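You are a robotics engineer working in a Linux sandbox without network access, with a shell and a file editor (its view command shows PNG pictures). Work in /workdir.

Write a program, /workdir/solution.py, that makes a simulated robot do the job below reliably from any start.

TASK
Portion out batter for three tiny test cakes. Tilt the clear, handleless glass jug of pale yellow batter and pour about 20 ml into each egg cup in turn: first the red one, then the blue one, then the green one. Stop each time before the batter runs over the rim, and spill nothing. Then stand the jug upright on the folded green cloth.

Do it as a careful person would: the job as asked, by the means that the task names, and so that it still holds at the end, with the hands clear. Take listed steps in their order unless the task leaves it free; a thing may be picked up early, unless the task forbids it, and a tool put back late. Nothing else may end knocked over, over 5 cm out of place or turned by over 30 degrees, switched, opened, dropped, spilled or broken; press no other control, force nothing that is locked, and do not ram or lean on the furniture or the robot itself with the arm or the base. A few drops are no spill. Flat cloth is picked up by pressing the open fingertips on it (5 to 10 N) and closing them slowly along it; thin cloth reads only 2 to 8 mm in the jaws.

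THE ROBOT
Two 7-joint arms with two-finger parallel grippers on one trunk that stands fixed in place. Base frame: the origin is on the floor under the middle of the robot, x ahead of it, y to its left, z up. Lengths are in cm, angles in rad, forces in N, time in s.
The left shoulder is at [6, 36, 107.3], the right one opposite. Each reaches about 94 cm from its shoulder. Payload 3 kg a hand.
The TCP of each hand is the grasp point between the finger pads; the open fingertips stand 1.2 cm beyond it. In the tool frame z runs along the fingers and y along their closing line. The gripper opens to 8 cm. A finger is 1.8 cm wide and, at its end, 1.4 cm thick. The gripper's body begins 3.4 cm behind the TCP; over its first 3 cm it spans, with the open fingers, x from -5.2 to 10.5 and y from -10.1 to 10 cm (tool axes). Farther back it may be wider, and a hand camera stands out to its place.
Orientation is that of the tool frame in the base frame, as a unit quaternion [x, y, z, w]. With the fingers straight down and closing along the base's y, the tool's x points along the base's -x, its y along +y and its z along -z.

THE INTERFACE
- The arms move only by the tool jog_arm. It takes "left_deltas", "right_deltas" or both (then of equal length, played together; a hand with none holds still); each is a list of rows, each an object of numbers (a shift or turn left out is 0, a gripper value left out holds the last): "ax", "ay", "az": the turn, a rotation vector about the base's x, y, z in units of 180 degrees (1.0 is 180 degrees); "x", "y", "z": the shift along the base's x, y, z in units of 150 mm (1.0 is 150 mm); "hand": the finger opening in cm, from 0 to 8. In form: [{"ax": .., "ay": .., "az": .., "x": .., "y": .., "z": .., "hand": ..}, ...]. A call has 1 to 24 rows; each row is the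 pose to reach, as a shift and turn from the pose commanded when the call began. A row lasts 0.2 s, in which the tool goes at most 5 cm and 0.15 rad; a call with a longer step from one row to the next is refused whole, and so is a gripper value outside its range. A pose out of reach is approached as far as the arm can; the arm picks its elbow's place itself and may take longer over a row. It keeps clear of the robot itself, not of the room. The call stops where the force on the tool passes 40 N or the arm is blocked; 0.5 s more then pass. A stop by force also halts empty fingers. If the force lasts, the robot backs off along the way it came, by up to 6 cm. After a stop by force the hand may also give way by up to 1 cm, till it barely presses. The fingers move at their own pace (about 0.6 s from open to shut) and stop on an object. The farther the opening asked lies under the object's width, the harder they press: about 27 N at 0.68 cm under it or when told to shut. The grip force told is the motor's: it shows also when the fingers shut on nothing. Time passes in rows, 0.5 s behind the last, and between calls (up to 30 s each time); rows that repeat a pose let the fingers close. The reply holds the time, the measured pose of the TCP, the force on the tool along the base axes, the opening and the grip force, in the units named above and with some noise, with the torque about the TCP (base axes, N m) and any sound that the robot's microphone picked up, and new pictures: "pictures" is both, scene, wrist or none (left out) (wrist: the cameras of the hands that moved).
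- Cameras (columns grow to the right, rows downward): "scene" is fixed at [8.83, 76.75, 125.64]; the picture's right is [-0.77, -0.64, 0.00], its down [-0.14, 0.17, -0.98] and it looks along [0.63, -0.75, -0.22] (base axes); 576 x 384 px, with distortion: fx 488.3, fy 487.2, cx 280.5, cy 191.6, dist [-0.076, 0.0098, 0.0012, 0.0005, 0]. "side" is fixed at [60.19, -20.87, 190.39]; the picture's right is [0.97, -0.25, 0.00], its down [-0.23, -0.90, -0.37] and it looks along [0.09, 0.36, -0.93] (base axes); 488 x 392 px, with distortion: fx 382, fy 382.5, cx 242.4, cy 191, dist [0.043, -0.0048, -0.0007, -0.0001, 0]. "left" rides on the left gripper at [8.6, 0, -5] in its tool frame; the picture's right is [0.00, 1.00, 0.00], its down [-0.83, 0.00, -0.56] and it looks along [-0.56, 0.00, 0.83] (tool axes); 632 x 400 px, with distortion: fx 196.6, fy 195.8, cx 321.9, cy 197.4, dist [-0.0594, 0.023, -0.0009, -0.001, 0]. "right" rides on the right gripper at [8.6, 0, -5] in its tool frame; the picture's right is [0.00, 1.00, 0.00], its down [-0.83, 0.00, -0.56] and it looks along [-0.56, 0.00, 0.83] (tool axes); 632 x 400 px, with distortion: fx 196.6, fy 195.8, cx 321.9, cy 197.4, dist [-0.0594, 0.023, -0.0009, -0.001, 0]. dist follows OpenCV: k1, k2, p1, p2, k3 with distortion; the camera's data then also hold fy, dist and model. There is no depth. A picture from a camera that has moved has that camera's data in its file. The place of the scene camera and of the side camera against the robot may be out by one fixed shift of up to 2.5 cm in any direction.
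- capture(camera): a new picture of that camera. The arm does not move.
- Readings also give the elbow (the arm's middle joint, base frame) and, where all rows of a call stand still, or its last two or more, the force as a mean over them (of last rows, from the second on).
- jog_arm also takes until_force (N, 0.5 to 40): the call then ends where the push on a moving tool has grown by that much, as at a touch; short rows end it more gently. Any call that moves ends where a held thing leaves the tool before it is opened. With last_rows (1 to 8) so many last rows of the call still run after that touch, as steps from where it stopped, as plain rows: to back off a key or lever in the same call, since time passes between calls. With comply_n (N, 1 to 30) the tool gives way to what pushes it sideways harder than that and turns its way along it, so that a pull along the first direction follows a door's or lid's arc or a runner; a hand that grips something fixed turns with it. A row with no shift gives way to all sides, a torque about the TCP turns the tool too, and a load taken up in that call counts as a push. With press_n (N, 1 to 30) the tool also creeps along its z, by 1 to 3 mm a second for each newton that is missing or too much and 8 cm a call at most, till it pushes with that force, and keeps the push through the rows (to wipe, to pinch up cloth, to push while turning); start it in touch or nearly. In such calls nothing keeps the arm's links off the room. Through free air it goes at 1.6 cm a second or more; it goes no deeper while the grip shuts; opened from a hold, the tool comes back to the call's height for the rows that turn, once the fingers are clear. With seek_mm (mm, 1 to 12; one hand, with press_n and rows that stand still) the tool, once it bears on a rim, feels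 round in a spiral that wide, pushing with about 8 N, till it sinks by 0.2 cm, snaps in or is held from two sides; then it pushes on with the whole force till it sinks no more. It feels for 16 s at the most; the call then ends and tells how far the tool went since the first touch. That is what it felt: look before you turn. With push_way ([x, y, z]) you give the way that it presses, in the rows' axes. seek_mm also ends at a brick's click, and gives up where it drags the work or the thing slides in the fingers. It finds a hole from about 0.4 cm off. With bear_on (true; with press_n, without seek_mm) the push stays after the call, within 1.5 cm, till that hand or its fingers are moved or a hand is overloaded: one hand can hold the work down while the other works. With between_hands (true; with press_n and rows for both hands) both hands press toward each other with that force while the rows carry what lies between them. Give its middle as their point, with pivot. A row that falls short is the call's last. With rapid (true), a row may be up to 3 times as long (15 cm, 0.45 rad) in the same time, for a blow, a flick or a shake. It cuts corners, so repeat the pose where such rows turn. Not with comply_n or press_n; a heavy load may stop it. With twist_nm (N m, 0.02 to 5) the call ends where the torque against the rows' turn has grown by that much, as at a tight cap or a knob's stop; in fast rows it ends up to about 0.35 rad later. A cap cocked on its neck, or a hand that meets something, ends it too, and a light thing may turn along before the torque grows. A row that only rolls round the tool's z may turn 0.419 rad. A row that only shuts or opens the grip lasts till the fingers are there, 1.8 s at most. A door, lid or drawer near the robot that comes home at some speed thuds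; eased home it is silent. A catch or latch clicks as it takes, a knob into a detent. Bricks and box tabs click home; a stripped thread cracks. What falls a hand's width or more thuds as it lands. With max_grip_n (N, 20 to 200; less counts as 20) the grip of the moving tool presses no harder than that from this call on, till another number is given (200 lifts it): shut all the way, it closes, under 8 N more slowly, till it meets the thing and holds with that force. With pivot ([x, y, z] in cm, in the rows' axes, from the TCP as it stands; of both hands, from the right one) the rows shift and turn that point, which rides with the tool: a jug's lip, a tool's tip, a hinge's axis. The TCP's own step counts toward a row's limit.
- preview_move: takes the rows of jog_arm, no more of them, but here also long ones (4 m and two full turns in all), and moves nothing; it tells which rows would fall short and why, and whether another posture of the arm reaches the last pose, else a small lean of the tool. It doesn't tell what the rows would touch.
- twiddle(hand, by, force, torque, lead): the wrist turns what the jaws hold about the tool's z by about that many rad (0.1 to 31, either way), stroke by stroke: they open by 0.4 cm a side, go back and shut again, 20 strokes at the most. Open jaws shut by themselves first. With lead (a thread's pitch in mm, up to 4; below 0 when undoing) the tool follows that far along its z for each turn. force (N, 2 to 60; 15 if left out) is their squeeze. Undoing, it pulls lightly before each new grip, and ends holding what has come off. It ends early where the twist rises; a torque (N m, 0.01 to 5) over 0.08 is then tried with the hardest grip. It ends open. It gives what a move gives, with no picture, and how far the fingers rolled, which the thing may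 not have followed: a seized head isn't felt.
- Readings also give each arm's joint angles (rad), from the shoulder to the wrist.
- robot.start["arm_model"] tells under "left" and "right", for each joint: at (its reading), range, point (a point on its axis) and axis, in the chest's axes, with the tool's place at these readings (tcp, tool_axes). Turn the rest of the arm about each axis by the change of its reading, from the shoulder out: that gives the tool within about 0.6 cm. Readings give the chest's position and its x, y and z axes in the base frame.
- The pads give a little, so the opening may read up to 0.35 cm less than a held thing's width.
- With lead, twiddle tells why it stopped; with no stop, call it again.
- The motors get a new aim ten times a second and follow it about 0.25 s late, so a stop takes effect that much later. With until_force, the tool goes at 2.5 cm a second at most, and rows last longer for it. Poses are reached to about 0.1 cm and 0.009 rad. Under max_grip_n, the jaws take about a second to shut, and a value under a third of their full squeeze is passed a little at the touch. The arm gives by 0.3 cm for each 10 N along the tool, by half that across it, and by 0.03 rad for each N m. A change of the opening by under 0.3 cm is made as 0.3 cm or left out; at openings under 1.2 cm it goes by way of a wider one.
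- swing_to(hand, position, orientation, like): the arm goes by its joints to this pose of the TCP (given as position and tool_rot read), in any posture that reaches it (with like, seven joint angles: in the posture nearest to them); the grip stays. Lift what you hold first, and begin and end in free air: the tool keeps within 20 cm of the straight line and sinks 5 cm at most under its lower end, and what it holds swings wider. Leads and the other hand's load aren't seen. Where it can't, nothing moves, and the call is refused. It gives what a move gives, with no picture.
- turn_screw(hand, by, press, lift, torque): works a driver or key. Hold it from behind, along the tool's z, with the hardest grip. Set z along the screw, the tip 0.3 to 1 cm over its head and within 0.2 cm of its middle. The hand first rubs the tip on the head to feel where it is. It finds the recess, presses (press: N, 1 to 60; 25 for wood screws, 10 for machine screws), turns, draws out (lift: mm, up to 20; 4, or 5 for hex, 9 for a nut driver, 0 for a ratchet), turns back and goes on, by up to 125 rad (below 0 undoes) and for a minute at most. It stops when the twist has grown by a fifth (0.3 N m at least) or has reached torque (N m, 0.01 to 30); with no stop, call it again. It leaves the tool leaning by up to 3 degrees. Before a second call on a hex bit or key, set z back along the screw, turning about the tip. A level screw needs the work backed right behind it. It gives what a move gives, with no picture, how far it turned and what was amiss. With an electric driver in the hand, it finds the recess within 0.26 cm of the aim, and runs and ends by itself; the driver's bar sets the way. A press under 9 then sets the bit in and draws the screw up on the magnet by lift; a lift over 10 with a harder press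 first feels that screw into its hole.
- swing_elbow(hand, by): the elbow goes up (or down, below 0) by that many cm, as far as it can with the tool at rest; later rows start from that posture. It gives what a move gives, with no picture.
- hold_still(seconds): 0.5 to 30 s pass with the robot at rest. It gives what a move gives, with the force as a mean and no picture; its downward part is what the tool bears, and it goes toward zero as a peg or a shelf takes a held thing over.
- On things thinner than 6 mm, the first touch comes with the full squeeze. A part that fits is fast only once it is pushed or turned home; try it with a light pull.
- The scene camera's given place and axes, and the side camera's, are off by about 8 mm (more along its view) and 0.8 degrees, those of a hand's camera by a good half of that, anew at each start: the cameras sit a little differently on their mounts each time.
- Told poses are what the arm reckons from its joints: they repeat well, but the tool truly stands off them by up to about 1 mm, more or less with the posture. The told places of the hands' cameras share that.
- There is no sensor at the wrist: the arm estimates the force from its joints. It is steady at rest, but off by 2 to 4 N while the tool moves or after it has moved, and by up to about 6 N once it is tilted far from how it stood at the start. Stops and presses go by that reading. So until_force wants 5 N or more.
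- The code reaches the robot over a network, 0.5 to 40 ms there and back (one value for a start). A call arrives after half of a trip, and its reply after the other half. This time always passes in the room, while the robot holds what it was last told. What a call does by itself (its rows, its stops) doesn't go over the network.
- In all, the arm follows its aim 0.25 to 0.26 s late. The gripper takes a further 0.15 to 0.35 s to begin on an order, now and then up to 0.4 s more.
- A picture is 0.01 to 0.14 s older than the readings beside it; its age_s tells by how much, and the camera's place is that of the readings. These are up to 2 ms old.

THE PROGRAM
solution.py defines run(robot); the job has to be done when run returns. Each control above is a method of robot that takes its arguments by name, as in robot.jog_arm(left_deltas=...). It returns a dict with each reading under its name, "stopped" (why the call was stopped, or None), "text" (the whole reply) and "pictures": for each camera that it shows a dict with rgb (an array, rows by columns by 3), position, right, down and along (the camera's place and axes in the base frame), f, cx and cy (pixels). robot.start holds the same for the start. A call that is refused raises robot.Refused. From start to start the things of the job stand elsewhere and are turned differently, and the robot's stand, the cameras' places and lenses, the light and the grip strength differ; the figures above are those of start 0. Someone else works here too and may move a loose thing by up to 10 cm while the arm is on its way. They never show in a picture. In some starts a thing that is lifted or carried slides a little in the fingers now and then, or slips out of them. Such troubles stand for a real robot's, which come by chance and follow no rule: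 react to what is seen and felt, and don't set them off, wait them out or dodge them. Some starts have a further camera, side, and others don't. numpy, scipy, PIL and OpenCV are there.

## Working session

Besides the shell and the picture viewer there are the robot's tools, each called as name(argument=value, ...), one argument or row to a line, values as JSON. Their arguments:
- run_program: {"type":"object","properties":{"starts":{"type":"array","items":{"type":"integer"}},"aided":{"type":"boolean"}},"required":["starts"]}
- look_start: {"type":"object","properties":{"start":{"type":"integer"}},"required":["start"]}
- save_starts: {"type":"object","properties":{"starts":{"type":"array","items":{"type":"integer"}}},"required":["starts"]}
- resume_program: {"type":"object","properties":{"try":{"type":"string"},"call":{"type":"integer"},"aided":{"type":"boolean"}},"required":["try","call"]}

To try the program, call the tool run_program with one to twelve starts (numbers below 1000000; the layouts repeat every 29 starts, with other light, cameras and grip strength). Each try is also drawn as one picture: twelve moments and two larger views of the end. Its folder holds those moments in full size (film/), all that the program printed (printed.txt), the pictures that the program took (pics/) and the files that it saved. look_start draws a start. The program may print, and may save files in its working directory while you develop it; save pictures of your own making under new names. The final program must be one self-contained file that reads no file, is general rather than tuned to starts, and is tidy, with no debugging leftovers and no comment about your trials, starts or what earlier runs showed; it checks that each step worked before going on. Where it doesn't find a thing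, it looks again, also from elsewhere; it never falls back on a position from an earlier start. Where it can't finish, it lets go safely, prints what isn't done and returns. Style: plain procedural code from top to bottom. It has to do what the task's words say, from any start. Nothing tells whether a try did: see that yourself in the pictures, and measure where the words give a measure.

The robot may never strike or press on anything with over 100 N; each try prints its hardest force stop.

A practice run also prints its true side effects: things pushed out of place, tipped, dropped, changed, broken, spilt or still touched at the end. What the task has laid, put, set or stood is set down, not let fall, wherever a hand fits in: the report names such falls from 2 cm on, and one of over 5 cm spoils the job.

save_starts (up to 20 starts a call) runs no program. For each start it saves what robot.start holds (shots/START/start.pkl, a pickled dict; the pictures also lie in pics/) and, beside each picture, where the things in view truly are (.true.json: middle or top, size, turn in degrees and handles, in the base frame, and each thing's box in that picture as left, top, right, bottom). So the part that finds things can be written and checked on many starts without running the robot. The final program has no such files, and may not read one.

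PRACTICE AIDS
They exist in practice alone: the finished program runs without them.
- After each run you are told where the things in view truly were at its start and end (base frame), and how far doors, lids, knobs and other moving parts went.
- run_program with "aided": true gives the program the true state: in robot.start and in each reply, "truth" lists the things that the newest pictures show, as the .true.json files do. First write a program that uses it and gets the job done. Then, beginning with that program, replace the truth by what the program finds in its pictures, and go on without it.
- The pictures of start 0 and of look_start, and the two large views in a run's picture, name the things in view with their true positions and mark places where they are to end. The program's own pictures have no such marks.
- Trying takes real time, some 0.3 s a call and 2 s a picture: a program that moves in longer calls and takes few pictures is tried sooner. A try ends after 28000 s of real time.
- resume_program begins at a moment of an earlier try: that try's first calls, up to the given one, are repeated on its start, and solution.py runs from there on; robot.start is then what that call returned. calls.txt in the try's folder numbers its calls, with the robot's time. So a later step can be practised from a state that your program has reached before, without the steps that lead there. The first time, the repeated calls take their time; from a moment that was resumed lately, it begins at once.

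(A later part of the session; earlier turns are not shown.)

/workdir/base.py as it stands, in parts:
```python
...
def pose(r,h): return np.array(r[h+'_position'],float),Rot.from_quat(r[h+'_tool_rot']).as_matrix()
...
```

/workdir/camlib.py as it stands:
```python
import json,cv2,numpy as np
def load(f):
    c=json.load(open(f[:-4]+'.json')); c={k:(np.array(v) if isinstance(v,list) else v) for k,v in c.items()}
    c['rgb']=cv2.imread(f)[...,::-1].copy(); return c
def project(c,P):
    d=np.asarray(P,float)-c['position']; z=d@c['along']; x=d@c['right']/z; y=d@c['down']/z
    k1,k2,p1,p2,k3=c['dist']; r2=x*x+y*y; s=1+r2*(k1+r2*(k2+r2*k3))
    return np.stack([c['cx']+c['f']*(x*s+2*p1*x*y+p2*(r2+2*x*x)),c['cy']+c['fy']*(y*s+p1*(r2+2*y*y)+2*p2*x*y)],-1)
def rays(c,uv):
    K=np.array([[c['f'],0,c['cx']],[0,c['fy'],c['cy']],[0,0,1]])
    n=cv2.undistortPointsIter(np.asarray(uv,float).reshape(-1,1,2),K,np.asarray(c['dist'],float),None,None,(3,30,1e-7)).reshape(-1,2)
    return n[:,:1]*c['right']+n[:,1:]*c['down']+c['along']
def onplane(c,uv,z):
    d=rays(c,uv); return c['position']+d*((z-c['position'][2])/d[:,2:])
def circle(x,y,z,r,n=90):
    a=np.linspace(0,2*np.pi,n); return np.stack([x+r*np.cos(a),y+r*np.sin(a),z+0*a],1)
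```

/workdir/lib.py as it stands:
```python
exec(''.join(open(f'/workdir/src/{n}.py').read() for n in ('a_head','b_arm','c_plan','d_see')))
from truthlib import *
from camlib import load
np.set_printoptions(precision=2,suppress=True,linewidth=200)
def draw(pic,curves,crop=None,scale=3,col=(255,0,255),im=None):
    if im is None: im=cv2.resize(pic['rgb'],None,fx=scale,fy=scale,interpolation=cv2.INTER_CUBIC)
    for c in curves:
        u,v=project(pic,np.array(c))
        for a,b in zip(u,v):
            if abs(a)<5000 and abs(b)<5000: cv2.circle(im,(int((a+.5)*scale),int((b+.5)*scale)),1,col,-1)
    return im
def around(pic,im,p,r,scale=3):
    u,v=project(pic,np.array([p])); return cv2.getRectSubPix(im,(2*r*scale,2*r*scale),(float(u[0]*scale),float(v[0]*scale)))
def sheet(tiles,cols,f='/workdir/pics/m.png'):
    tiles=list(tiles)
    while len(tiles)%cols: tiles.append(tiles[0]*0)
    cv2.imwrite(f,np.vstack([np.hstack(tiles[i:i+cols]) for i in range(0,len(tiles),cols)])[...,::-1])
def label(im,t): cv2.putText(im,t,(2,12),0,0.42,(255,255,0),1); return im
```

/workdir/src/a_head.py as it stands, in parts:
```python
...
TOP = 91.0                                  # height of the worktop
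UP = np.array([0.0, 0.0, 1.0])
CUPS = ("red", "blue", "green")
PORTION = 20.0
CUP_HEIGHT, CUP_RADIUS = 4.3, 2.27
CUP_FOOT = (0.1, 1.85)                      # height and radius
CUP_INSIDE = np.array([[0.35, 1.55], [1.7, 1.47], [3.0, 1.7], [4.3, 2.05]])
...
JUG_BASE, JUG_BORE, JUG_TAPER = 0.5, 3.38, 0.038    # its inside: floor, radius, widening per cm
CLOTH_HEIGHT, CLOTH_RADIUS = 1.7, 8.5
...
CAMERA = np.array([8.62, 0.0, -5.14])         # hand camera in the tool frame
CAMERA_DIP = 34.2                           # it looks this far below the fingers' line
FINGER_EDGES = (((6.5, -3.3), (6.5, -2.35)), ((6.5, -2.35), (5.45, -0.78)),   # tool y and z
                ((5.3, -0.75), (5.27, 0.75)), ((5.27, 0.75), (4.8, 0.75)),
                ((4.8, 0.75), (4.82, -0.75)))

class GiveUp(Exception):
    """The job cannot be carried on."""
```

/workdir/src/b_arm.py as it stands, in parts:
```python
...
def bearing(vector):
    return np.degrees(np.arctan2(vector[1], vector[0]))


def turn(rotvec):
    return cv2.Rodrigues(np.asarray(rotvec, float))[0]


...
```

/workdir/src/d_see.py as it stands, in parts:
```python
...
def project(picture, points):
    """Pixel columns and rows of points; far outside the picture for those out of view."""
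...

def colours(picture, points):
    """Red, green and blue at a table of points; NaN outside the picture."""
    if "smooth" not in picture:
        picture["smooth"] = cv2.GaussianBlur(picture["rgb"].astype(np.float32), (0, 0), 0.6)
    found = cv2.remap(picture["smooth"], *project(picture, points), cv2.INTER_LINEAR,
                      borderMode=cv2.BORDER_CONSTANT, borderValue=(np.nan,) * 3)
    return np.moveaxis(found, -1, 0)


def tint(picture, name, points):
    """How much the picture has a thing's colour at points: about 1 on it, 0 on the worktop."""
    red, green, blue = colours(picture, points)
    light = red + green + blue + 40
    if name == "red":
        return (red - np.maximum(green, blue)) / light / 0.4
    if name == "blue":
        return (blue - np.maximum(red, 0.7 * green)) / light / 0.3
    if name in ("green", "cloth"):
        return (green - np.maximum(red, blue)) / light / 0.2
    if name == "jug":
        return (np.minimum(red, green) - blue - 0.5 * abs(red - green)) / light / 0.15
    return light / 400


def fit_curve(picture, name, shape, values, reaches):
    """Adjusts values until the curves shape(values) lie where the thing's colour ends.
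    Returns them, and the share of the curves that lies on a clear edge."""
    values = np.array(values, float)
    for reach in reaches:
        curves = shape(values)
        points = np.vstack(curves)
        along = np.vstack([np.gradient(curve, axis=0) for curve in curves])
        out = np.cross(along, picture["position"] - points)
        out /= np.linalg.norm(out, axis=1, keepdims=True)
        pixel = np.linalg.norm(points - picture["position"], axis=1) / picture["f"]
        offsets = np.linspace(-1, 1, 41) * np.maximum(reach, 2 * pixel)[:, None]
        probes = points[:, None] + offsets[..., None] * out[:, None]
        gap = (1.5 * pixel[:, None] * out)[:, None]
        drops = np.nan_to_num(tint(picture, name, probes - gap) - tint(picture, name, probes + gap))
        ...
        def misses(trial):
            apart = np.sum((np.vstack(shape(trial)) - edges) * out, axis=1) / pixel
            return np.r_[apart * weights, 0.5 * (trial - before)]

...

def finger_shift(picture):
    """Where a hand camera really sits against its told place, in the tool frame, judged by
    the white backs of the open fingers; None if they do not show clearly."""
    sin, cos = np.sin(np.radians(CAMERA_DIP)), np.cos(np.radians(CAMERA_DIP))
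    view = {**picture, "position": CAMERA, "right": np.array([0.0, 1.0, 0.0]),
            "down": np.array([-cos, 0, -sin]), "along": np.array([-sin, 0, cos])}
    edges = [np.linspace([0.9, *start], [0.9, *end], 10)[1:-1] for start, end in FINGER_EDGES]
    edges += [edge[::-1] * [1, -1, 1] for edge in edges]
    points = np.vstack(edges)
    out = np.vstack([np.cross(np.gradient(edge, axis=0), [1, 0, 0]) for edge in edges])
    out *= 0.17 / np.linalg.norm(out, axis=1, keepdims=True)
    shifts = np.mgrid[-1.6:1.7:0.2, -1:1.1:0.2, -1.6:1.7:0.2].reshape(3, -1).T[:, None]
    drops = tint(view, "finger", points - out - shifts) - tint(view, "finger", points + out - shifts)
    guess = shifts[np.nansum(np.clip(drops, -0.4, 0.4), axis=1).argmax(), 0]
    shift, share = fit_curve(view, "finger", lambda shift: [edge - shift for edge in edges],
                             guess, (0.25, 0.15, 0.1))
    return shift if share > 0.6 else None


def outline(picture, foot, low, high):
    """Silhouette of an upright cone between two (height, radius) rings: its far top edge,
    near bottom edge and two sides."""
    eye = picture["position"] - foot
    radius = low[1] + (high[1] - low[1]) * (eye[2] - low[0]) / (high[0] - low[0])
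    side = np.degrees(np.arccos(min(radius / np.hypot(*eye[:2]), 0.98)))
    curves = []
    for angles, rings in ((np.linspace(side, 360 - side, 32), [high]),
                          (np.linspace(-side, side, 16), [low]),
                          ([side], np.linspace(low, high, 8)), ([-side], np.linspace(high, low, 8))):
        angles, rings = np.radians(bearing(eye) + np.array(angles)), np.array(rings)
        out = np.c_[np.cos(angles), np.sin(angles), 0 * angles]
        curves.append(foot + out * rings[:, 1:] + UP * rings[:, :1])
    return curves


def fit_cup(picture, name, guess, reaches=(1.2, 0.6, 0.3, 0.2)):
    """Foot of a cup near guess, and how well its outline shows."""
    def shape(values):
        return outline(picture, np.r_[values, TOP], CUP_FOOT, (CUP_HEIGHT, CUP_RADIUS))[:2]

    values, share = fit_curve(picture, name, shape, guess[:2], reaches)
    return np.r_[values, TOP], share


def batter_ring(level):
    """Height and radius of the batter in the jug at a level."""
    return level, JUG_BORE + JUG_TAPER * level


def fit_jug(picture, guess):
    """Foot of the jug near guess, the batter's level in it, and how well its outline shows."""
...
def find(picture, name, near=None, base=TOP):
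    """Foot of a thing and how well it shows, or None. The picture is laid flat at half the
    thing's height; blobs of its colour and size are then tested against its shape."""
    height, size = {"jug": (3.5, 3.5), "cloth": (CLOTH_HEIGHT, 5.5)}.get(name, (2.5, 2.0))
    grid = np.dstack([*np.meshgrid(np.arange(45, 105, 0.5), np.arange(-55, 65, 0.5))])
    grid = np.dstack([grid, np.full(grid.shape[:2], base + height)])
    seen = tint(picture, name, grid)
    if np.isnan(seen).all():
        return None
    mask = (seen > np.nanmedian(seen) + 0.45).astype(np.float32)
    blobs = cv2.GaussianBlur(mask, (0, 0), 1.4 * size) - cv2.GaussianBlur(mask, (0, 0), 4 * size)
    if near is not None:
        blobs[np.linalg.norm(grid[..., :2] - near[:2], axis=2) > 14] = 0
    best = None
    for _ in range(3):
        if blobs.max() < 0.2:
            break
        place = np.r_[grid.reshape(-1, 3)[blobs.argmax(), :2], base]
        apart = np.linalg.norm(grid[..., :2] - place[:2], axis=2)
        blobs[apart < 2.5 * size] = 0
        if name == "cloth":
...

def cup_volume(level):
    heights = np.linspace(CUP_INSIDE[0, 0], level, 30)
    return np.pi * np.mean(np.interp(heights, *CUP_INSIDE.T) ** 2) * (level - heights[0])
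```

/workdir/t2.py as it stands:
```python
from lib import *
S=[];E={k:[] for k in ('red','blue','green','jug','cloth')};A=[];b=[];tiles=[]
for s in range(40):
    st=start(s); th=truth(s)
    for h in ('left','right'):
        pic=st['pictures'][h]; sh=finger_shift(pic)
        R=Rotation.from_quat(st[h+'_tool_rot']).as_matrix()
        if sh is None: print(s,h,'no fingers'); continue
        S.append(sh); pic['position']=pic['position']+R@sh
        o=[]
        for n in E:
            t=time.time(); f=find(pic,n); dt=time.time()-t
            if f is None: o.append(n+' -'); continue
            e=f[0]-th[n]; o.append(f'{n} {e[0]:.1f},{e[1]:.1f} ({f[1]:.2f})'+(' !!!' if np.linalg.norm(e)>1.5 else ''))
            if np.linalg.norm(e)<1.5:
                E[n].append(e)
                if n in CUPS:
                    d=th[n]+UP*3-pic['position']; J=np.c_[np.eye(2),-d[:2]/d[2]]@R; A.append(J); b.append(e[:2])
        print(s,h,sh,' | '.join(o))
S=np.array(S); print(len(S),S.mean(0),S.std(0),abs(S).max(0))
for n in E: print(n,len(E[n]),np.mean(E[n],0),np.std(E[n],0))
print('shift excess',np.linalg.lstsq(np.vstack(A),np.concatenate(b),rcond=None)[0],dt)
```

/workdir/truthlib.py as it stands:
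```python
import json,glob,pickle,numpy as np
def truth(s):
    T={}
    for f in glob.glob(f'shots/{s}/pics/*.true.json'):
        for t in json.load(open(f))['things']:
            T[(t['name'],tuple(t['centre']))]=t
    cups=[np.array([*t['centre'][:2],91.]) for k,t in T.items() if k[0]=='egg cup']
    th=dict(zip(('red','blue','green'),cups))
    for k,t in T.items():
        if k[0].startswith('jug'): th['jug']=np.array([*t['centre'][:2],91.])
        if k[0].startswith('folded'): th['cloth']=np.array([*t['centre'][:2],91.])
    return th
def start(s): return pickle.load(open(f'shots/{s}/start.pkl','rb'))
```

```bash
cd /workdir && python3 - <<'E'
s=open('src/a_head.py').read()
i=s.index('FINGER_EDGES'); j=s.index('\n\nclass GiveUp')
s=s[:i]+"""FINGER_EDGES = (((6.71, -3.25), (6.71, -2.3)), ((6.71, -2.3), (5.62, -0.68)),   # tool y and z
                ((5.47, -0.65), (5.44, 0.9)), ((5.44, 0.9), (4.95, 0.9)),
                ((4.95, 0.9), (4.97, -0.65)))
"""+s[j:]
open('src/a_head.py','w').write(s)
s=open('src/d_see.py').read()
s=s.replace('"cloth": (CLOTH_HEIGHT, 5.5)','"cloth": (0.9, 5.5)')
s=s.replace("""    if near is not None:
        blobs[""","""    if name in CUPS:                        # what lies beyond the pouring arm is not one of them
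        blobs[np.linalg.norm(grid[..., :2] - RIGHT_SHOULDER, axis=2) > 98] = 0
    if near is not None:
        blobs[""")
s=s[:s.index('def cup_volume')]+'''def cup_level(picture, name, cup):
    """Height to which the batter stands on a cup's far inner wall; 0 while none shows.
    A low percentile round the wall leaves out the stream, splashes and highlights."""
    eye = picture["position"]
    heights = np.arange(0.6, CUP_HEIGHT, 0.03)
    angles = np.radians(bearing(cup - eye) + np.linspace(-55, 55, 23))[:, None]
    radii = np.interp(heights, *CUP_INSIDE.T)
    wall = cup + np.dstack([radii * np.cos(angles), radii * np.sin(angles), heights + 0 * angles])
    at_rim = eye + (wall - eye) * (TOP + CUP_HEIGHT - eye[2]) / (wall[..., 2:] - eye[2])
    at_rim = at_rim[..., :2] - cup[:2]
    hidden = (np.linalg.norm(at_rim, axis=2) > 1.75) & (at_rim @ (eye - cup)[:2] > 0)
    red, green, blue = colours(picture, wall)
    pale, own = {"red": (green, red), "blue": (red, blue), "green": (red, green)}[name]
    shown = (~hidden).sum(axis=0) >= 9
    heights = heights[shown]
    ratio, light = (np.nanpercentile(np.where(hidden, np.nan, values)[:, shown], 35, axis=0)
                    for values in (pale / (own + 10), pale))
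    count = np.argmin(np.r_[ratio > 0.6, False])
    if count < 4 or count == len(heights):
        return 0.0 if count < 4 else CUP_HEIGHT
    falls = -np.gradient(light) * (abs(heights - heights[count] + 0.1) < 0.45)
    peak = np.maximum(falls - 0.5 * falls.max(), 0) + 1e-9
    return float(peak @ heights / peak.sum())


def cup_volume(level):
    heights = np.linspace(CUP_INSIDE[0, 0], max(level, CUP_INSIDE[0, 0]), 30)
    return np.pi * np.mean(np.interp(heights, *CUP_INSIDE.T) ** 2) * (heights[-1] - heights[0])


'''
open('src/d_see.py','w').write(s)
s=open('src/a_head.py').read()
s=s.replace('CUPS = (','RIGHT_SHOULDER = np.array([6.0, -36.0])\nCUPS = (')
open('src/a_head.py','w').write(s)
E
python3 t2.py | grep -E '!!!|^[0-9]+ \[|^[a-z]' | grep -vE '^[0-9]+ (left|right)[^!]*cloth[^|]*$' | tail -30
cat > t3.py <<'E'
from lib import *
import glob
def cal(pic,sh):
    sin, cos = np.sin(np.radians(CAMERA_DIP)), np.cos(np.radians(CAMERA_DIP))
    R=np.column_stack([-cos*pic['down']-sin*pic['along'],pic['right'],-sin*pic['down']+cos*pic['along']])
    pic['position']=pic['position']+R@sh; return pic
if __name__=='__main__':
  fs=sorted(glob.glob('runs/006_start0/pics/*left.png'))
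  sh=finger_shift(load(fs[0])); print(sh)
  cup=None
  for f in fs:
    pic=cal(load(f),sh); t=time.time()
    r=find(pic,'red'); cup=r[0] if cup is None else cup
    t1=time.time(); l=cup_level(pic,'red',cup)
    print(f[-12:],r,round(l,2),round(cup_volume(l),1),round(t1-t,3),round(time.time()-t1,3))
E
python3 t3.py
```

```text
13 right [ 0.29  0.01 -0.37] red 0.2,0.1 (0.92) | blue 0.1,-0.2 (0.88) | green 8.6,51.0 (0.71) !!! | jug -0.0,-0.4 (1.00) | cloth -1.5,1.1 (0.63) !!!
15 left [0.02 0.54 0.34] red 0.1,-1.0 (1.00) | blue 0.1,-1.3 (0.75) | green 0.6,-1.6 (0.83) !!! | jug -0.4,-0.3 (0.97) | cloth -0.6,-0.8 (1.00)
15 right [-0.86  0.39  0.38] red -0.1,-0.2 (0.79) | blue -0.4,-0.3 (0.85) | green 5.3,52.3 (0.60) !!! | jug -0.4,-0.4 (1.00) | cloth -0.1,-0.8 (0.81)
17 right [-0.88 -0.25  0.25] red -0.7,0.0 (0.92) | blue -0.8,-0.3 (0.88) | green -0.7,-0.0 (1.00) | jug 2.5,4.3 (0.66) !!! | cloth -
21 left [ 0.77 -0.33 -0.62] red -0.0,0.1 (1.00) | blue 0.2,0.3 (0.85) | green - | jug 25.4,34.9 (0.59) !!! | cloth -0.4,0.5 (1.00)
25 left [-0.78  0.35  0.23] red 0.1,0.2 (0.79) | blue 0.3,-0.1 (0.83) | green 4.6,61.0 (0.56) !!! | jug -0.5,0.1 (0.97) | cloth -0.5,0.0 (1.00)
29 left [ 0.23  0.14 -0.82] red -0.2,-0.2 (0.98) | blue -0.2,0.0 (0.83) | green -0.3,-0.2 (1.00) | jug 32.4,27.7 (0.66) !!! | cloth -0.7,-0.9 (0.98)
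29 right [-0.93 -0.16  0.29] red -1.0,-0.3 (0.96) | blue -1.2,-0.1 (1.00) | green -0.9,0.0 (1.00) | jug -1.4,-0.7 (0.94) !!! | cloth -3.2,-0.4 (0.56) !!!
72 [-0.04  0.03  0.  ] [0.43 0.26 0.49] [0.93 0.54 1.18]
red 72 [-0.1  -0.14  0.  ] [0.3  0.32 0.  ]
blue 71 [-0.08 -0.15  0.  ] [0.4  0.39 0.  ]
green 61 [-0.11 -0.1   0.  ] [0.33 0.38 0.  ]
jug 67 [-0.36 -0.2   0.  ] [0.29 0.38 0.  ]
cloth 54 [-0.32 -0.16  0.  ] [0.36 0.38 0.  ]
shift excess [ 0.09 -0.14  0.02] 0.005100250244140625
[ 0.43 -0.44  0.02]
037_left.png (array([68.44, -3.04, 91.  ]), np.float64(0.7708333333333334)) 0.0 0.0 0.08 0.01
039_left.png (array([68.41, -3.05, 91.  ]), np.float64(0.75)) 0.0 0.0 0.052 0.009
041_left.png (array([68.2 , -3.13, 91.  ]), np.float64(0.6666666666666666)) 0.0 0.0 0.079 0.009
043_left.png (array([68.42, -3.06, 91.  ]), np.float64(0.7708333333333334)) 0.0 0.0 0.072 0.009
046_left.png (array([68.43, -3.07, 91.  ]), np.float64(0.75)) 0.0 0.0 0.072 0.009
048_left.png (array([68.42, -3.08, 91.  ]), np.float64(0.7708333333333334)) 0.0 0.0 0.069 0.009
050_left.png (array([68.43, -3.08, 91.  ]), np.float64(0.7708333333333334)) 0.0 0.0 0.064 0.009
052_left.png (array([68.43, -3.08, 91.  ]), np.float64(0.7708333333333334)) 0.0 0.0 0.064 0.009
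054_left.png (array([68.42, -3.08, 91.  ]), np.float64(0.7708333333333334)) 0.0 0.0 0.071 0.009
056_left.png (array([68.43, -3.06, 91.  ]), np.float64(0.8125)) 0.0 0.0 0.058 0.009
058_left.png (array([68.4 , -3.02, 91.  ]), np.float64(0.8541666666666666)) 0.0 0.0 0.062 0.009
061_left.png (array([68.42, -3.03, 91.  ]), np.float64(0.8333333333333334)) 0.0 0.0 0.066 0.009
063_left.png (array([68.39, -3.01, 91.  ]), np.float64(0.7708333333333334)) 0.0 0.0 0.066 0.009
065_left.png (array([68.4 , -3.02, 91.  ]), np.float64(0.7708333333333334)) 0.91 4.1 0.068 0.009
067_left.png (array([68.39, -3.02, 91.  ]), np.float64(0.7916666666666666)) 1.41 7.7 0.064 0.009
069_left.png (array([68.39, -3.01, 91.  ]), np.float64(0.7916666666666666)) 1.67 9.5 0.068 0.009
071_left.png (array([68.39, -3.01, 91.  ]), np.float64(0.8333333333333334)) 1.84 10.7 0.064 0.009
073_left.png (array([68.39, -3.02, 91.  ]), np.float64(0.75)) 1.81 10.4 0.068 0.009
075_left.png (array([68.4 , -3.02, 91.  ]), np.float64(0.8333333333333334)) 2.06 12.3 0.073 0.009
077_left.png (array([68.4 , -3.01, 91.  ]), np.float64(0.7916666666666666)) 2.34 14.4 0.063 0.009
079_left.png (array([68.4 , -3.01, 91.  ]), np.float64(0.8333333333333334)) 2.39 14.8 0.066 0.009
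081_left.png (array([68.4 , -3.01, 91.  ]), np.float64(0.8125)) 2.4 14.9 0.073 0.009
083_left.png (array([68.4 , -3.01, 91.  ]), np.float64(0.8541666666666666)) 2.44 15.2 0.065 0.009
085_left.png (array([68.39, -3.01, 91.  ]), np.float64(0.8125)) 2.53 15.9 0.068 0.009
087_left.png (array([68.42, -3.02, 91.  ]), np.float64(0.8125)) 2.69 17.3 0.066 0.009
089_left.png (array([68.4 , -2.99, 91.  ]), np.float64(0.8125)) 2.71 17.4 0.066 0.009
091_left.png (array([68.41, -3.01, 91.  ]), np.float64(0.8541666666666666)) 2.7 17.4 0.065 0.009
093_left.png (array([68.42, -3.  , 91.  ]), np.float64(0.8333333333333334)) 2.67 17.1 0.068 0.009
095_left.png (array([68.41, -3.  , 91.  ]), np.float64(0.8541666666666666)) 2.56 16.1 0.061 0.009
097_left.png (array([68.41, -3.01, 91.  ]), np.float64(0.8333333333333334)) 2.73 17.6 0.067 0.009
099_left.png (array([68.41, -3.02, 91.  ]), np.float64(0.8333333333333334)) 2.77 18.0 0.067 0.009
101_left.png (array([68.4 , -3.01, 91.  ]), np.float64(0.8333333333333334)) 2.77 17.9 0.068 0.009
103_left.png (array([68.4 , -3.01, 91.  ]), np.float64(0.8541666666666666)) 2.76 17.9 0.062 0.009
105_left.png (array([68.42, -3.01, 91.  ]), np.float64(0.8333333333333334)) 2.71 17.4 0.069 0.009
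107_left.png (array([68.4 , -2.99, 91.  ]), np.float64(0.8125)) 2.78 18.0 0.067 0.009
109_left.png (array([68.4 , -3.02, 91.  ]), np.float64(0.8125)) 2.87 18.9 0.066 0.009
111_left.png (array([68.4 , -3.01, 91.  ]), np.float64(0.8541666666666666)) 2.8 18.2 0.07 0.009
113_left.png (array([68.4 , -3.01, 91.  ]), np.float64(0.7708333333333334)) 2.9 19.1 0.078 0.01
116_left.png (array([68.42, -3.05, 91.  ]), np.float64(0.7916666666666666)) 2.92 19.3 0.07 0.009
117_left.png (array([68.45, -3.06, 91.  ]), np.float64(0.7916666666666666)) 2.88 19.0 0.071 0.009
118_left.png (array([68.45, -3.07, 91.  ]), np.float64(0.8125)) 2.88 18.9 0.07 0.009
119_left.png (array([68.44, -3.06, 91.  ]), np.float64(0.7916666666666666)) 2.92 19.3 0.072 0.009
120_left.png (array([68.45, -3.07, 91.  ]), np.float64(0.7916666666666666)) 2.92 19.3 0.064 0.009
121_left.png (array([68.44, -3.06, 91.  ]), np.float64(0.7916666666666666)) 2.93 19.4 0.064 0.009
124_left.png (array([68.45, -3.17, 91.  ]), np.float64(0.75)) 2.93 19.4 0.069 0.009
129_left.png (array([68.46, -3.18, 91.  ]), np.float64(0.75)) 2.98 19.8 0.064 0.009
```

```bash
cd /workdir && python3 - <<'E'
s=open('src/d_see.py').read()
i=s.index('def finger_shift'); j=s.index('def outline')
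s=s[:i]+'''def camera_mount(picture):
    """How a hand camera really sits against its told pose, judged by the white backs of the
    open fingers: a shift and a turn (degrees) in the tool frame, and how well they show."""
    view = {**picture, "position": CAMERA, **dict(zip(("right", "down", "along"), CAMERA_AXES))}
    edges = [np.linspace([0.9, *start], [0.9, *end], 12)[2:-2] for start, end in FINGER_EDGES]
    edges += [edge[::-1] * [1, -1, 1] for edge in edges]
    points = np.vstack(edges)
    out = np.vstack([np.cross(np.gradient(edge, axis=0), [1, 0, 0]) for edge in edges])
    out *= 0.17 / np.linalg.norm(out, axis=1, keepdims=True)
    shifts = np.mgrid[-1.6:1.7:0.2, -1:1.1:0.2, -1.6:1.7:0.2].reshape(3, -1).T[:, None]
    drops = tint(view, "finger", points - out - shifts) - tint(view, "finger", points + out - shifts)
    guess = shifts[np.nansum(np.clip(drops, -0.4, 0.4), axis=1).argmax(), 0]

    def shape(values):
        turned = turn(np.radians(values[3:]))
        return [(edge - CAMERA - values[:3]) @ turned + CAMERA for edge in edges]

    return fit_curve(view, "finger", shape, [*guess, 0, 0, 0], (0.25, 0.15, 0.1, 0.1, 0.1),
                     pull=[0, 0, 0, 0.6, 0.6, 0.6])


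def corrected(picture, mount):
    """The picture with its camera's true pose."""
    tool = np.array([picture["right"], picture["down"], picture["along"]]).T @ CAMERA_AXES
    axes = CAMERA_AXES @ turn(np.radians(mount[3:])).T @ tool.T
    return {**picture, "position": picture["position"] + tool @ mount[:3],
            **dict(zip(("right", "down", "along"), axes))}


'''+s[j:]
s=s.replace("def fit_curve(picture, name, shape, values, reaches):","def fit_curve(picture, name, shape, values, reaches, pull=0.0):")
s=s.replace("0.5 * (trial - before)]","0.3 * (trial - before), pull * trial]")
open('src/d_see.py','w').write(s)
s=open('src/a_head.py').read()
import re
s=re.sub(r"CAMERA_DIP = .*\n","CAMERA_AXES = np.array([[0, 1, 0], [-0.8267, 0, -0.5626], [-0.5626, 0, 0.8267]])\n",s)
open('src/a_head.py','w').write(s)
E
cat > t4.py <<'E'
from lib import *
import glob,pickle
def solve(pic,th,m0):
    # true mount from things + fingers
    P=corrected(pic,m0); obs=[]
    for n in CUPS:
        p,sh=fit_cup(P,n,th[n])
        if sh>0.7 and np.linalg.norm(p-th[n])<2: obs.append((th[n]+UP*2.6,np.array(project(P,p+UP*2.6))))
    return obs
M=[];E=[];E0=[]
for s in range(40):
    st=start(s); th=truth(s)
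    for h in ('left','right'):
        pic=st['pictures'][h]; m,share=camera_mount(pic)
        if share<0.6: continue
        P=corrected(pic,m); tool=np.array([pic["right"], pic["down"], pic["along"]]).T @ CAMERA_AXES
        obs=solve(pic,th,m)
        if len(obs)<3: continue
        def res(r): 
            Q=corrected(pic,m+np.r_[0,0,0,r]); return np.concatenate([np.array(project(Q,X),float)-uv for X,uv in obs])
        r=least_squares(res,np.zeros(3),diff_step=None,jac=lambda r:np.array([(res(r+d)-res(r-d))/0.2 for d in np.eye(3)*0.1]).T)
        M.append(np.r_[m,r.x,share,np.abs(r.fun).max()]); print(s,h,M[-1])
M=np.array(M); print(M.mean(0)); print(M.std(0)); print('true rot std',(M[:,3:6]+M[:,6:9]).std(0))
for f in ['runs/006_start0/pics/063_left.png','runs/006_start0/pics/129_left.png','runs/004_start0/pics/000_left.png','runs/003_start0/pics/013_right.png','runs/003_start0/pics/003_right.png','runs/003_start0/pics/006_right.png','runs/003_start0/pics/008_right.png','runs/003_start0/pics/000_right.png']:
    t=time.time(); print(f,*camera_mount(load(f)),time.time()-t)
E
python3 t4.py | tail -45
```

```text
18 right [ 0.59 -0.17  0.28  0.44 -0.83 -0.51  0.05  0.27 -0.14  0.86  0.87]
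19 left [ 0.48  0.39 -0.45 -0.13 -0.55  0.32 -0.03  0.23 -0.31  0.9   0.25]
20 left [-0.32 -0.15  0.27  0.21  0.09  0.31 -0.34 -0.5  -0.22  0.85  0.66]
20 right [-0.34 -0.55 -0.58 -1.66  1.25  0.71  2.35 -0.9  -1.74  0.61  0.74]
21 left [ 0.8  -0.17 -0.59  0.39 -0.22  0.58 -0.4  -0.16  0.    0.94  0.38]
21 right [-0.57 -0.06  0.57  0.16 -0.38 -0.33 -0.17  0.2   0.21  0.96  0.45]
22 right [-0.01  0.3   0.28 -0.19 -0.81  0.52 -0.35 -0.08  0.64  0.89  0.4 ]
23 left [-0.17 -0.25  0.28  0.63  0.19 -0.1  -0.26  0.38 -0.74  0.86  0.38]
23 right [-0.29 -0.11  0.44  0.22 -0.39 -0.03 -0.07  0.29 -0.65  0.96  0.32]
24 left [ 0.31  0.21 -0.4   0.85  0.08  0.33 -0.08  0.3  -0.42  0.81  0.83]
25 left [-0.79  0.48  0.27 -0.09  0.11  0.63 -0.11 -0.28 -0.26  0.76  1.64]
25 right [-0.3  -0.2  -0.17  0.07 -0.19 -0.07  0.3  -0.3  -0.46  0.91  0.9 ]
26 left [-0.38 -0.05  0.16  0.28 -0.13  0.06 -0.17 -0.11 -0.1   0.86  0.45]
26 right [ 0.15 -0.59 -0.95  0.37  0.58  0.14 -0.09 -0.49  0.19  0.61  0.89]
27 right [ 0.25  0.03  0.23 -0.2  -0.2  -0.33 -0.01  0.06  0.18  0.64  0.56]
28 right [-0.38  0.19 -0.11 -0.12 -0.01 -0.42 -0.27  0.22  0.27  0.91  0.74]
29 left [ 0.28  0.14 -0.7  -0.2  -0.63  0.08  0.05  0.2  -0.16  0.95  0.55]
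29 right [-0.92 -0.08  0.32 -0.03 -0.1   0.41  0.05 -0.94 -0.2   0.95  0.61]
30 left [ 0.02  0.37 -0.03  0.15 -0.18  0.78 -0.41  0.14 -0.86  0.85  0.39]
30 right [ 0.1   0.36 -0.54 -0.51 -0.04 -0.15 -0.27 -0.15 -0.14  0.88  0.51]
31 left [-0.19  0.02  0.77  0.04 -0.34  0.21 -0.24 -0.11  0.13  0.88  0.55]
31 right [ 0.47 -0.14  0.12  0.34 -0.15  0.14  0.19 -0.41 -0.17  0.72  0.62]
32 left [ 0.76 -0.05  0.3  -0.05 -0.53  0.31 -0.06  0.54 -0.29  0.99  0.11]
32 right [-0.13 -0.11  0.1   0.27  0.04 -0.07  0.04  0.15  0.04  0.72  0.18]
33 right [ 0.22  0.28  0.18  0.37 -0.37 -0.   -0.37  0.31  0.13  0.75  0.48]
34 left [-0.15 -0.16  0.64  0.32 -0.21  0.52 -0.42 -0.32 -0.12  0.95  0.64]
34 right [-0.1   0.05  0.72 -0.16 -0.22 -0.1   0.08 -0.18  0.16  0.7   0.61]
35 left [-0.01  0.39 -0.01 -0.02 -0.26  0.04 -0.42 -0.   -0.18  0.79  0.32]
35 right [ 0.31  0.28 -1.04 -1.02  0.45  0.59  0.49 -0.67 -0.87  0.61  0.26]
36 left [-0.27 -0.31  1.09  0.4  -0.12  0.46 -0.13  0.1  -0.47  0.75  0.62]
36 right [ 0.3  -0.16 -0.6   0.12 -0.39 -0.27  0.16  0.02 -0.02  0.81  0.48]
37 right [-0.32  0.08  0.22 -0.52  0.91  2.48  0.27 -0.59 -1.67  0.62  0.34]
38 left [-0.31  0.31 -0.37  0.29  0.53  0.69 -0.16  0.03 -0.31  0.93  0.5 ]
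39 left [-0.23  0.05  0.09  0.5  -0.14  0.44 -0.03  0.38 -0.79  0.89  0.17]
[-0.07  0.04  0.08  0.04 -0.17  0.21 -0.09 -0.05 -0.21  0.82  0.53]
[0.43 0.26 0.48 0.41 0.39 0.46 0.39 0.35 0.43 0.1  0.24]
true rot std [0.37 0.4  0.41]
runs/006_start0/pics/063_left.png [ 0.48 -0.47  0.14 -0.36 -0.63 -0.03] 1.0 0.06747031211853027
runs/006_start0/pics/129_left.png [ 0.48 -0.47  0.14 -0.35 -0.63 -0.04] 1.0 0.08305239677429199
runs/004_start0/pics/000_left.png [ 0.47 -0.34  0.14 -0.1  -0.45  0.5 ] 0.95 0.0804603099822998
runs/003_start0/pics/013_right.png [ 0.21  0.1  -0.09 -0.12 -0.29 -0.23] 1.0 0.0805974006652832
runs/003_start0/pics/003_right.png [ 0.21  0.08 -0.11 -0.17 -0.32 -0.28] 1.0 0.08175110816955566
runs/003_start0/pics/006_right.png [ 0.21  0.07 -0.11 -0.21 -0.22 -0.3 ] 1.0 0.08563375473022461
runs/003_start0/pics/008_right.png [ 0.21  0.09 -0.1  -0.17 -0.34 -0.25] 1.0 0.08879756927490234
runs/003_start0/pics/000_right.png [ 0.17  0.15 -0.15  0.    0.13 -0.04] 0.7875 0.07853984832763672
```

```bash
cd /workdir && python3 t4.py | head -2; cat > t5.py <<'E'
from lib import *
import glob
th=truth(0); tiles=[]
for h,ref,fs in (('left','runs/006_start0/pics/063_left.png',['runs/006_start0/pics/%s_left.png'%n for n in ('037','129')]+['runs/004_start0/pics/%s_left.png'%n for n in ('000','006')]),('right','runs/003_start0/pics/003_right.png',sorted(glob.glob('runs/003_start0/pics/*right.png')))):
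    m,_=camera_mount(load(ref))
    for f in fs:
        P=corrected(load(f),m); o=[]
        for n in (*CUPS,'jug','cloth'):
            r=find(P,n,th[n])
            if r:
                o.append(f'{n} d{np.linalg.norm(th[n]-P["position"]):.0f} {(r[0]-th[n])[:2]} {r[1]:.2f}')
                if n=='jug':
                    p,l,_=fit_jug(P,r[0]); o[-1]+=f' L{l:.2f}'; c=outline(P,p,batter_ring(JUG_BASE),batter_ring(l))
                    tiles.append(cv2.resize(around(P,draw(P,c),p+UP*4,70),(240,240)))
                elif n!='cloth' and np.linalg.norm(th[n]-P["position"])<30:
                    tiles.append(around(P,draw(P,outline(P,r[0],CUP_FOOT,(CUP_HEIGHT,CUP_RADIUS))[:2]),r[0]+UP*2,40))
        print(f[-13:],' | '.join(o))
sheet(tiles,6)
E
python3 t5.py
```

```text
0 left [ 0.47 -0.34  0.14 -0.1  -0.45  0.5  -0.16  0.44 -0.8   0.95  0.56]
0 right [ 0.17  0.15 -0.15  0.    0.13 -0.04  0.17 -0.22 -0.31  0.79  0.56]
/037_left.png red d25 [ 0.23 -0.04] 0.77 | blue d33 [0.21 0.12] 0.92 | green d39 [0.09 0.14] 0.71
/129_left.png red d25 [ 0.23 -0.15] 0.77 | blue d33 [0.21 0.11] 0.92 | green d39 [0.12 0.36] 0.96
/000_left.png red d52 [ 0.42 -0.35] 0.96 | blue d64 [ 0.92 -0.52] 1.00 | green d61 [ 0.17 -0.33] 0.94 | jug d49 [ 0.01 -0.17] 0.95 L8.19 | cloth d57 [ 0.8 -0.4] 1.00
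/006_left.png red d29 [ 0.08 -0.  ] 0.81 | blue d38 [0.08 0.28] 0.71 | green d46 [0.11 0.98] 0.88 | jug d16 [0.   0.02] 0.69 L7.52
000_right.png red d47 [0.16 0.1 ] 1.00 | blue d54 [0.55 0.21] 1.00 | green d41 [0.07 0.17] 1.00 | jug d60 [0.34 0.34] 0.98 L7.99
003_right.png red d35 [ 0.06 -0.15] 0.88 | blue d40 [ 0.32 -0.02] 0.98 | green d38 [ 0.16 -0.12] 0.92 | jug d42 [-0.15 -0.56] 0.88 L7.98 | cloth d58 [-0.2 -0.9] 1.00
006_right.png blue d26 [0.31 0.09] 1.00
008_right.png red d22 [ 0.19 -0.17] 0.69 | blue d27 [0.27 0.03] 1.00 | jug d35 [-0.15 -0.55] 0.95 L7.49
010_right.png red d33 [0.21 0.1 ] 0.96 | blue d37 [0.2  0.05] 1.00 | green d38 [ 0.13 -0.06] 0.81 | jug d39 [-0.1  -0.44] 0.84 L7.81
013_right.png cloth d35 [-0.2 -0.9] 1.00
015_right.png jug d33 [-0.17 -0.5 ] 0.78 L8.30 | cloth d47 [-0.2 -0.4] 1.00
017_right.png jug d27 [-0.07 -0.33] 0.86 L7.70
019_right.png jug d24 [-0.05 -0.25] 0.83 L7.75
```

View /workdir/pics/m.png

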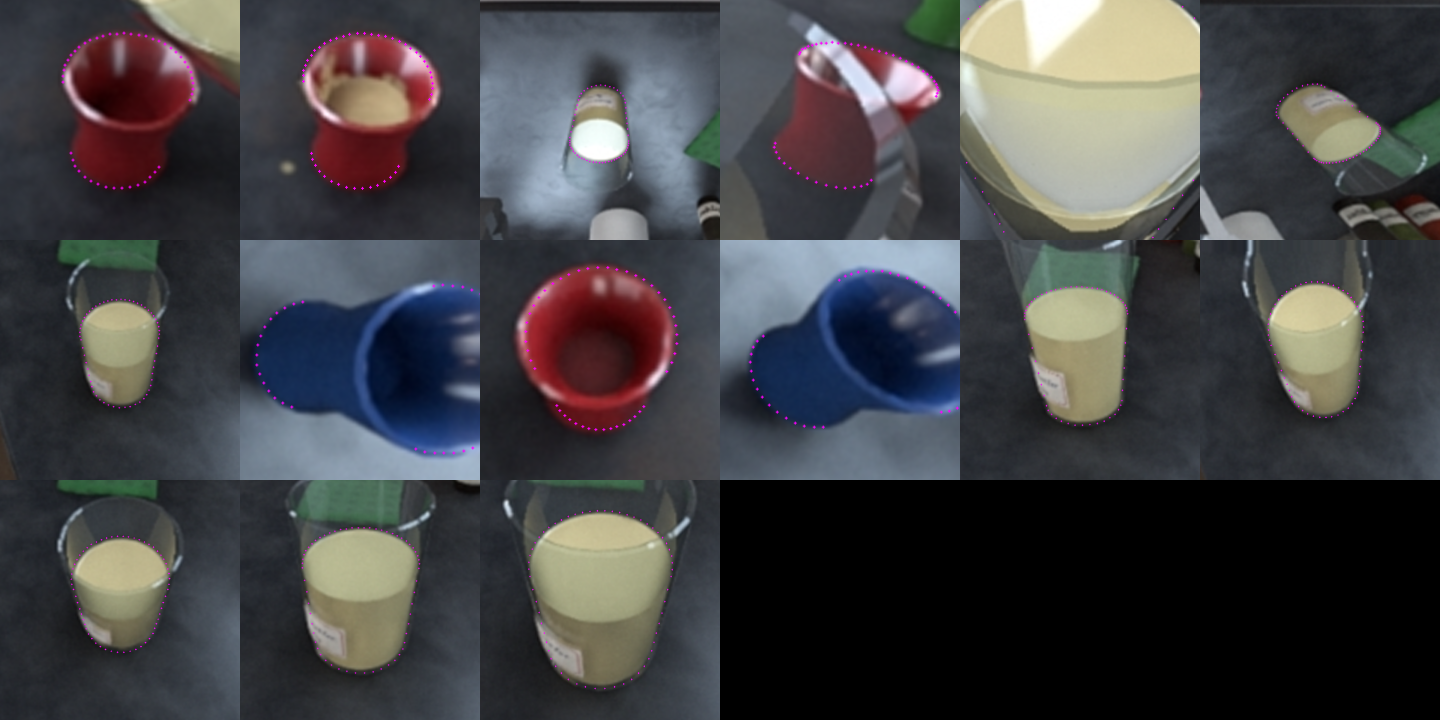

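```bash
cd /workdir && python3 - <<'E'
s=open('src/d_see.py').read()
s=s.replace('''        return outline(picture, np.r_[values, TOP], CUP_FOOT, (CUP_HEIGHT, CUP_RADIUS))[:2]

    values, share = fit_curve(picture, name, shape, guess[:2], reaches)
    return np.r_[values, TOP], share''','''        swell = np.array([0, values[2]])            # blur widens or narrows what shows
        return outline(picture, np.r_[values[:2], TOP], CUP_FOOT + swell, CUP_RIM + swell)[:2]

    values, share = fit_curve(picture, name, shape, [*guess[:2], 0], reaches, pull=[0, 0, 8])
    return np.r_[values[:2], TOP], share * (abs(values[2]) < 0.35)''')
s=s.replace('''def batter_ring(level):
    """Height and radius of the batter in the jug at a level."""
    return level, JUG_BORE + JUG_TAPER * level''','''def batter_ring(level, swell=0.0):
    """Height and radius of the batter in the jug at a level."""
    return level, JUG_BORE + JUG_TAPER * level + swell''')
s=s.replace('''batter_ring(JUG_BASE),
                       batter_ring(values[2]))

    values, share = fit_curve(picture, "jug", shape, [*guess[:2], 6.3], (2, 1.2, 0.6, 0.3, 0.2))''','''batter_ring(JUG_BASE, values[3]),
                       batter_ring(values[2], values[3]))

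    values, share = fit_curve(picture, "jug", shape, [*guess[:2], 6.5, 0], (2, 1.2, 0.6, 0.3, 0.2),
                              pull=[0, 0, 0, 8])''')
open('src/d_see.py','w').write(s)
s=open('src/a_head.py').read()
s=s.replace("CUP_FOOT = (0.1, 1.85)                      # height and radius","CUP_FOOT, CUP_RIM = (0.1, 1.85), (4.2, 2.3)  # height and radius of its outline's two rings")
open('src/a_head.py','w').write(s)
E
cat > t6.py <<'E'
from lib import *
import glob
th=truth(0)
for h,ref,fs in (('left','runs/006_start0/pics/063_left.png',['runs/004_start0/pics/%s_left.png'%n for n in ('000','006')]),('right','runs/003_start0/pics/003_right.png',sorted(glob.glob('runs/003_start0/pics/*right.png')))):
    m,_=camera_mount(load(ref))
    for f in fs:
        P=corrected(load(f),m); j=th['jug']
        if find(P,'jug',j) is None: continue
        def shape(v): 
            e=way(bearing(j-P['position'])+90)
            return outline(P,j+e*v[0],(v[1],v[2]),(v[3],v[4]))
        v,sh=fit_curve(P,'jug',shape,[0,0.3,3.4,7.2,3.7],(1,.6,.3,.2,.2))
        print(f[-13:],v,sh,np.linalg.norm(j-P['position']).round(),np.degrees(np.arcsin((P['position']-j)[2]/np.linalg.norm(j-P['position']))).round())
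E
python3 t6.py; python3 t5.py
```

```text
/000_left.png [-0.17  0.29  3.26  8.17  3.73] 0.953125 49.0 51.0
/006_left.png [0.   4.52 3.54 7.48 3.7 ] 0.828125 16.0 69.0
000_right.png [0.16 0.67 3.7  7.72 3.91] 1.0 60.0 36.0
003_right.png [0.06 0.1  3.69 7.17 3.91] 0.890625 42.0 55.0
008_right.png [0.05 0.25 3.59 7.16 3.84] 0.9375 35.0 36.0
010_right.png [0.09 0.16 3.64 7.09 3.88] 0.90625 39.0 58.0
015_right.png [-0.02 -0.37  3.53  7.36  3.89] 0.796875 33.0 65.0
017_right.png [-0.01  0.34  3.57  7.39  3.82] 0.84375 27.0 51.0
019_right.png [-0.02  0.22  3.49  7.45  3.78] 0.84375 24.0 60.0
/037_left.png red d25 [ 0.1  -0.13] 0.67 | blue d33 [0.24 0.07] 0.92
/129_left.png red d25 [ 0.07 -0.2 ] 0.88 | blue d33 [0.25 0.06] 0.92 | green d39 [0.05 0.21] 0.96
/000_left.png red d52 [ 0.44 -0.48] 1.00 | blue d64 [ 0.96 -0.59] 1.00 | green d61 [ 0.17 -0.4 ] 1.00 | jug d49 [-0.   -0.17] 0.95 L8.21 | cloth d57 [ 0.8 -0.4] 1.00
/006_left.png red d29 [ 0.08 -0.12] 0.83 | blue d38 [0.14 0.19] 0.69 | green d46 [-0.07  0.92] 0.88 | jug d16 [ 1.36 -1.91] 0.88 L4.37
000_right.png red d47 [0.18 0.11] 1.00 | blue d54 [0.65 0.33] 1.00 | green d41 [0.08 0.16] 1.00 | jug d60 [-0.04  0.21] 1.00 L7.63
003_right.png red d35 [ 0.08 -0.38] 0.92 | blue d40 [ 0.33 -0.03] 0.98 | green d38 [ 0.05 -0.18] 0.81 | jug d42 [-0.15 -0.32] 0.89 L7.58 | cloth d58 [-0.2 -0.9] 1.00
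006_right.png blue d26 [0.35 0.07] 0.98
008_right.png red d22 [ 0.01 -0.06] 0.92 | blue d27 [0.31 0.02] 1.00 | jug d35 [-0.14 -0.35] 0.94 L7.34
010_right.png blue d37 [0.2  0.04] 1.00 | green d38 [ 0.01 -0.16] 0.83 | jug d39 [-0.14 -0.23] 0.92 L7.42
013_right.png cloth d35 [-0.2 -0.9] 1.00
015_right.png jug d33 [-0.11 -0.32] 0.81 L7.95 | cloth d47 [-0.2 -0.4] 1.00
017_right.png jug d27 [1.57 4.32] 0.84 L3.76
019_right.png jug d24 [-0.04 -0.17] 0.83 L7.64
```

```bash
cd /workdir && python3 - <<'E'
s=open('src/d_see.py').read()
i=s.index('def colours'); j=s.index('def fit_curve')
s=s[:i]+'''def colours(picture, points):
    """Red, green and blue at a table of points; NaN outside the picture."""
    found = cv2.remap(picture["smooth"], *project(picture, points), cv2.INTER_LINEAR,
                      borderMode=cv2.BORDER_CONSTANT, borderValue=(np.nan,) * 3)
    return np.moveaxis(found, -1, 0)


def table_of(xs, ys, height):
    return np.dstack([*np.meshgrid(xs, ys), np.full((len(ys), len(xs)), height)])


def developed(picture):
    """The picture smoothed, with its colours balanced so that the worktop is grey."""
    picture = {**picture, "smooth": cv2.GaussianBlur(np.float32(picture["rgb"]), (0, 0), 0.6)}
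    worktop = colours(picture, table_of(np.arange(62, 92), np.arange(-38, 46), TOP)) + 3
    if not np.isnan(worktop).all():
        picture["smooth"] /= np.nanmedian(worktop / worktop.mean(axis=0), axis=(1, 2))
    return picture


def tint(picture, name, points):
    """How much the picture has a thing's colour at points: 1 on it, 0 on the worktop."""
    red, green, blue = colours(picture, points)
    light = red + green + blue + 40
    if name == "finger":
        return light / 400
    if name == "red":
        excess = (red - np.maximum(green, blue)) / 0.2
    elif name == "blue":
        excess = (blue - np.maximum(red, 0.8 * green)) / 0.16
    elif name == "jug":
        excess = (np.minimum(red, green) - blue - 0.4 * abs(red - green)) / 0.085
    else:
        excess = (green - np.maximum(red, blue)) / 0.13
    return np.clip(excess / light, 0, 1)


'''+s[j:]
s=s.replace('''    grid = np.dstack([*np.meshgrid(np.arange(45, 105, 0.5), np.arange(-55, 65, 0.5))])
    grid = np.dstack([grid, np.full(grid.shape[:2], base + height)])
    seen = tint(picture, name, grid)
    if np.isnan(seen).all():
        return None
    mask = (seen > np.nanmedian(seen) + 0.45).astype(np.float32)
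''','''    grid = table_of(np.arange(45, 105, 0.5), np.arange(-55, 65, 0.5), base + height)
    mask = np.float32(tint(picture, name, grid) > 0.45)
''')
open('src/d_see.py','w').write(s)
s=open('lib.py').read()
s=s.replace("from camlib import load\n","""import camlib
def load(f): return developed(camlib.load(f))
_start=start
def start(s):
    st=_start(s); st['pictures']={k:developed(v) for k,v in st['pictures'].items()}; return st
""")
open('lib.py','w').write(s)
E
cat > t7.py <<'E'
from lib import *
import sys
rows=[]
for f in sys.argv[1:]:
    P=load(f); im=np.clip(P['smooth'],0,255).astype(np.uint8)
    u,v=np.meshgrid(np.arange(632),np.arange(400)); X=P['position']+camlib.rays(P,np.c_[u.ravel(),v.ravel()]).reshape(400,632,3)
    T={n:np.nan_to_num(tint(P,n,X)) for n in ('red','green','blue','jug')}
    rows+= [im,(np.clip(np.dstack([T['red']+T['jug'],T['green']+T['jug'],T['blue']]),0,1)*255).astype(np.uint8)]
sheet(rows,2)
E
python3 t5.py; python3 t6.py;  python3 t7.py runs/006_start0/pics/037_left.png runs/003_start0/pics/010_right.png runs/004_start0/pics/006_left.png
```

```text
/037_left.png red d25 [ 0.07 -0.11] 0.75 | blue d33 [0.2  0.11] 0.92 | green d39 [ 0.1  -0.09] 0.60
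/129_left.png red d25 [ 0.08 -0.11] 1.00 | blue d33 [0.2 0.1] 0.92 | green d39 [-0.08  0.26] 0.88
/000_left.png red d52 [ 0.28 -0.46] 1.00 | blue d64 [ 0.85 -0.56] 1.00 | green d61 [ 0.05 -0.19] 0.90 | jug d49 [ 0.09 -0.18] 0.91 L8.28 | cloth d57 [ 0.8 -0.4] 1.00
/006_left.png red d29 [ 0.09 -0.16] 0.96 | blue d38 [0.13 0.19] 0.83 | green d46 [-0.11  0.93] 0.92 | jug d16 [ 1.45 -2.05] 0.86 L4.12
000_right.png red d47 [0.1  0.09] 1.00 | blue d54 [0.54 0.34] 1.00 | green d41 [0.06 0.15] 0.94 | jug d60 [0.01 0.24] 0.97 L7.75 | cloth d79 [-0.7  1.1] 0.83
003_right.png red d35 [-0.04 -0.26] 0.96 | blue d40 [ 0.3  -0.02] 1.00 | green d38 [ 0.05 -0.13] 0.90 | jug d42 [-0.13 -0.29] 0.91 L7.55 | cloth d58 [-0.7 -0.9] 1.00
006_right.png blue d26 [0.32 0.08] 1.00
008_right.png red d22 [-0.   -0.11] 0.98 | blue d27 [0.29 0.03] 1.00 | jug d35 [-0.1  -0.29] 0.98 L7.34
010_right.png blue d37 [0.18 0.03] 1.00 | green d38 [ 0.   -0.13] 0.83 | jug d39 [-0.12 -0.23] 0.86 L7.42
013_right.png red d34 [0.11 0.16] 0.62 | cloth d35 [-0.2 -0.9] 1.00
015_right.png jug d33 [-0.04 -0.26] 0.78 L7.82 | cloth d47 [-0.2 -0.4] 1.00
017_right.png jug d27 [1.57 4.31] 0.88 L3.85 | cloth d45 [-0.2 -0.9] 1.00
019_right.png jug d24 [1.01 2.7 ] 0.88 L4.27 | cloth d41 [-0.2 -0.4] 0.98
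/000_left.png [-0.17  0.23  3.14  8.31  3.76] 0.90625 49.0 51.0
/006_left.png [0.03 6.79 3.65 7.46 3.68] 0.59375 16.0 69.0
000_right.png [0.13 0.64 3.56 7.86 3.87] 0.96875 60.0 36.0
003_right.png [ 0.03 -0.01  3.55  7.16  3.88] 0.921875 42.0 55.0
008_right.png [0.02 0.25 3.53 7.19 3.85] 0.953125 35.0 36.0
010_right.png [0.08 0.2  3.62 7.1  3.84] 0.921875 39.0 58.0
015_right.png [-0.1  -0.77  3.31  7.32  3.87] 0.78125 33.0 65.0
017_right.png [-0.01  0.38  3.56  7.44  3.82] 0.9375 27.0 51.0
019_right.png [-0.05  0.07  3.39  7.45  3.77] 0.890625 24.0 60.0<string>:388: RuntimeWarning: invalid value encountered in arccos
```

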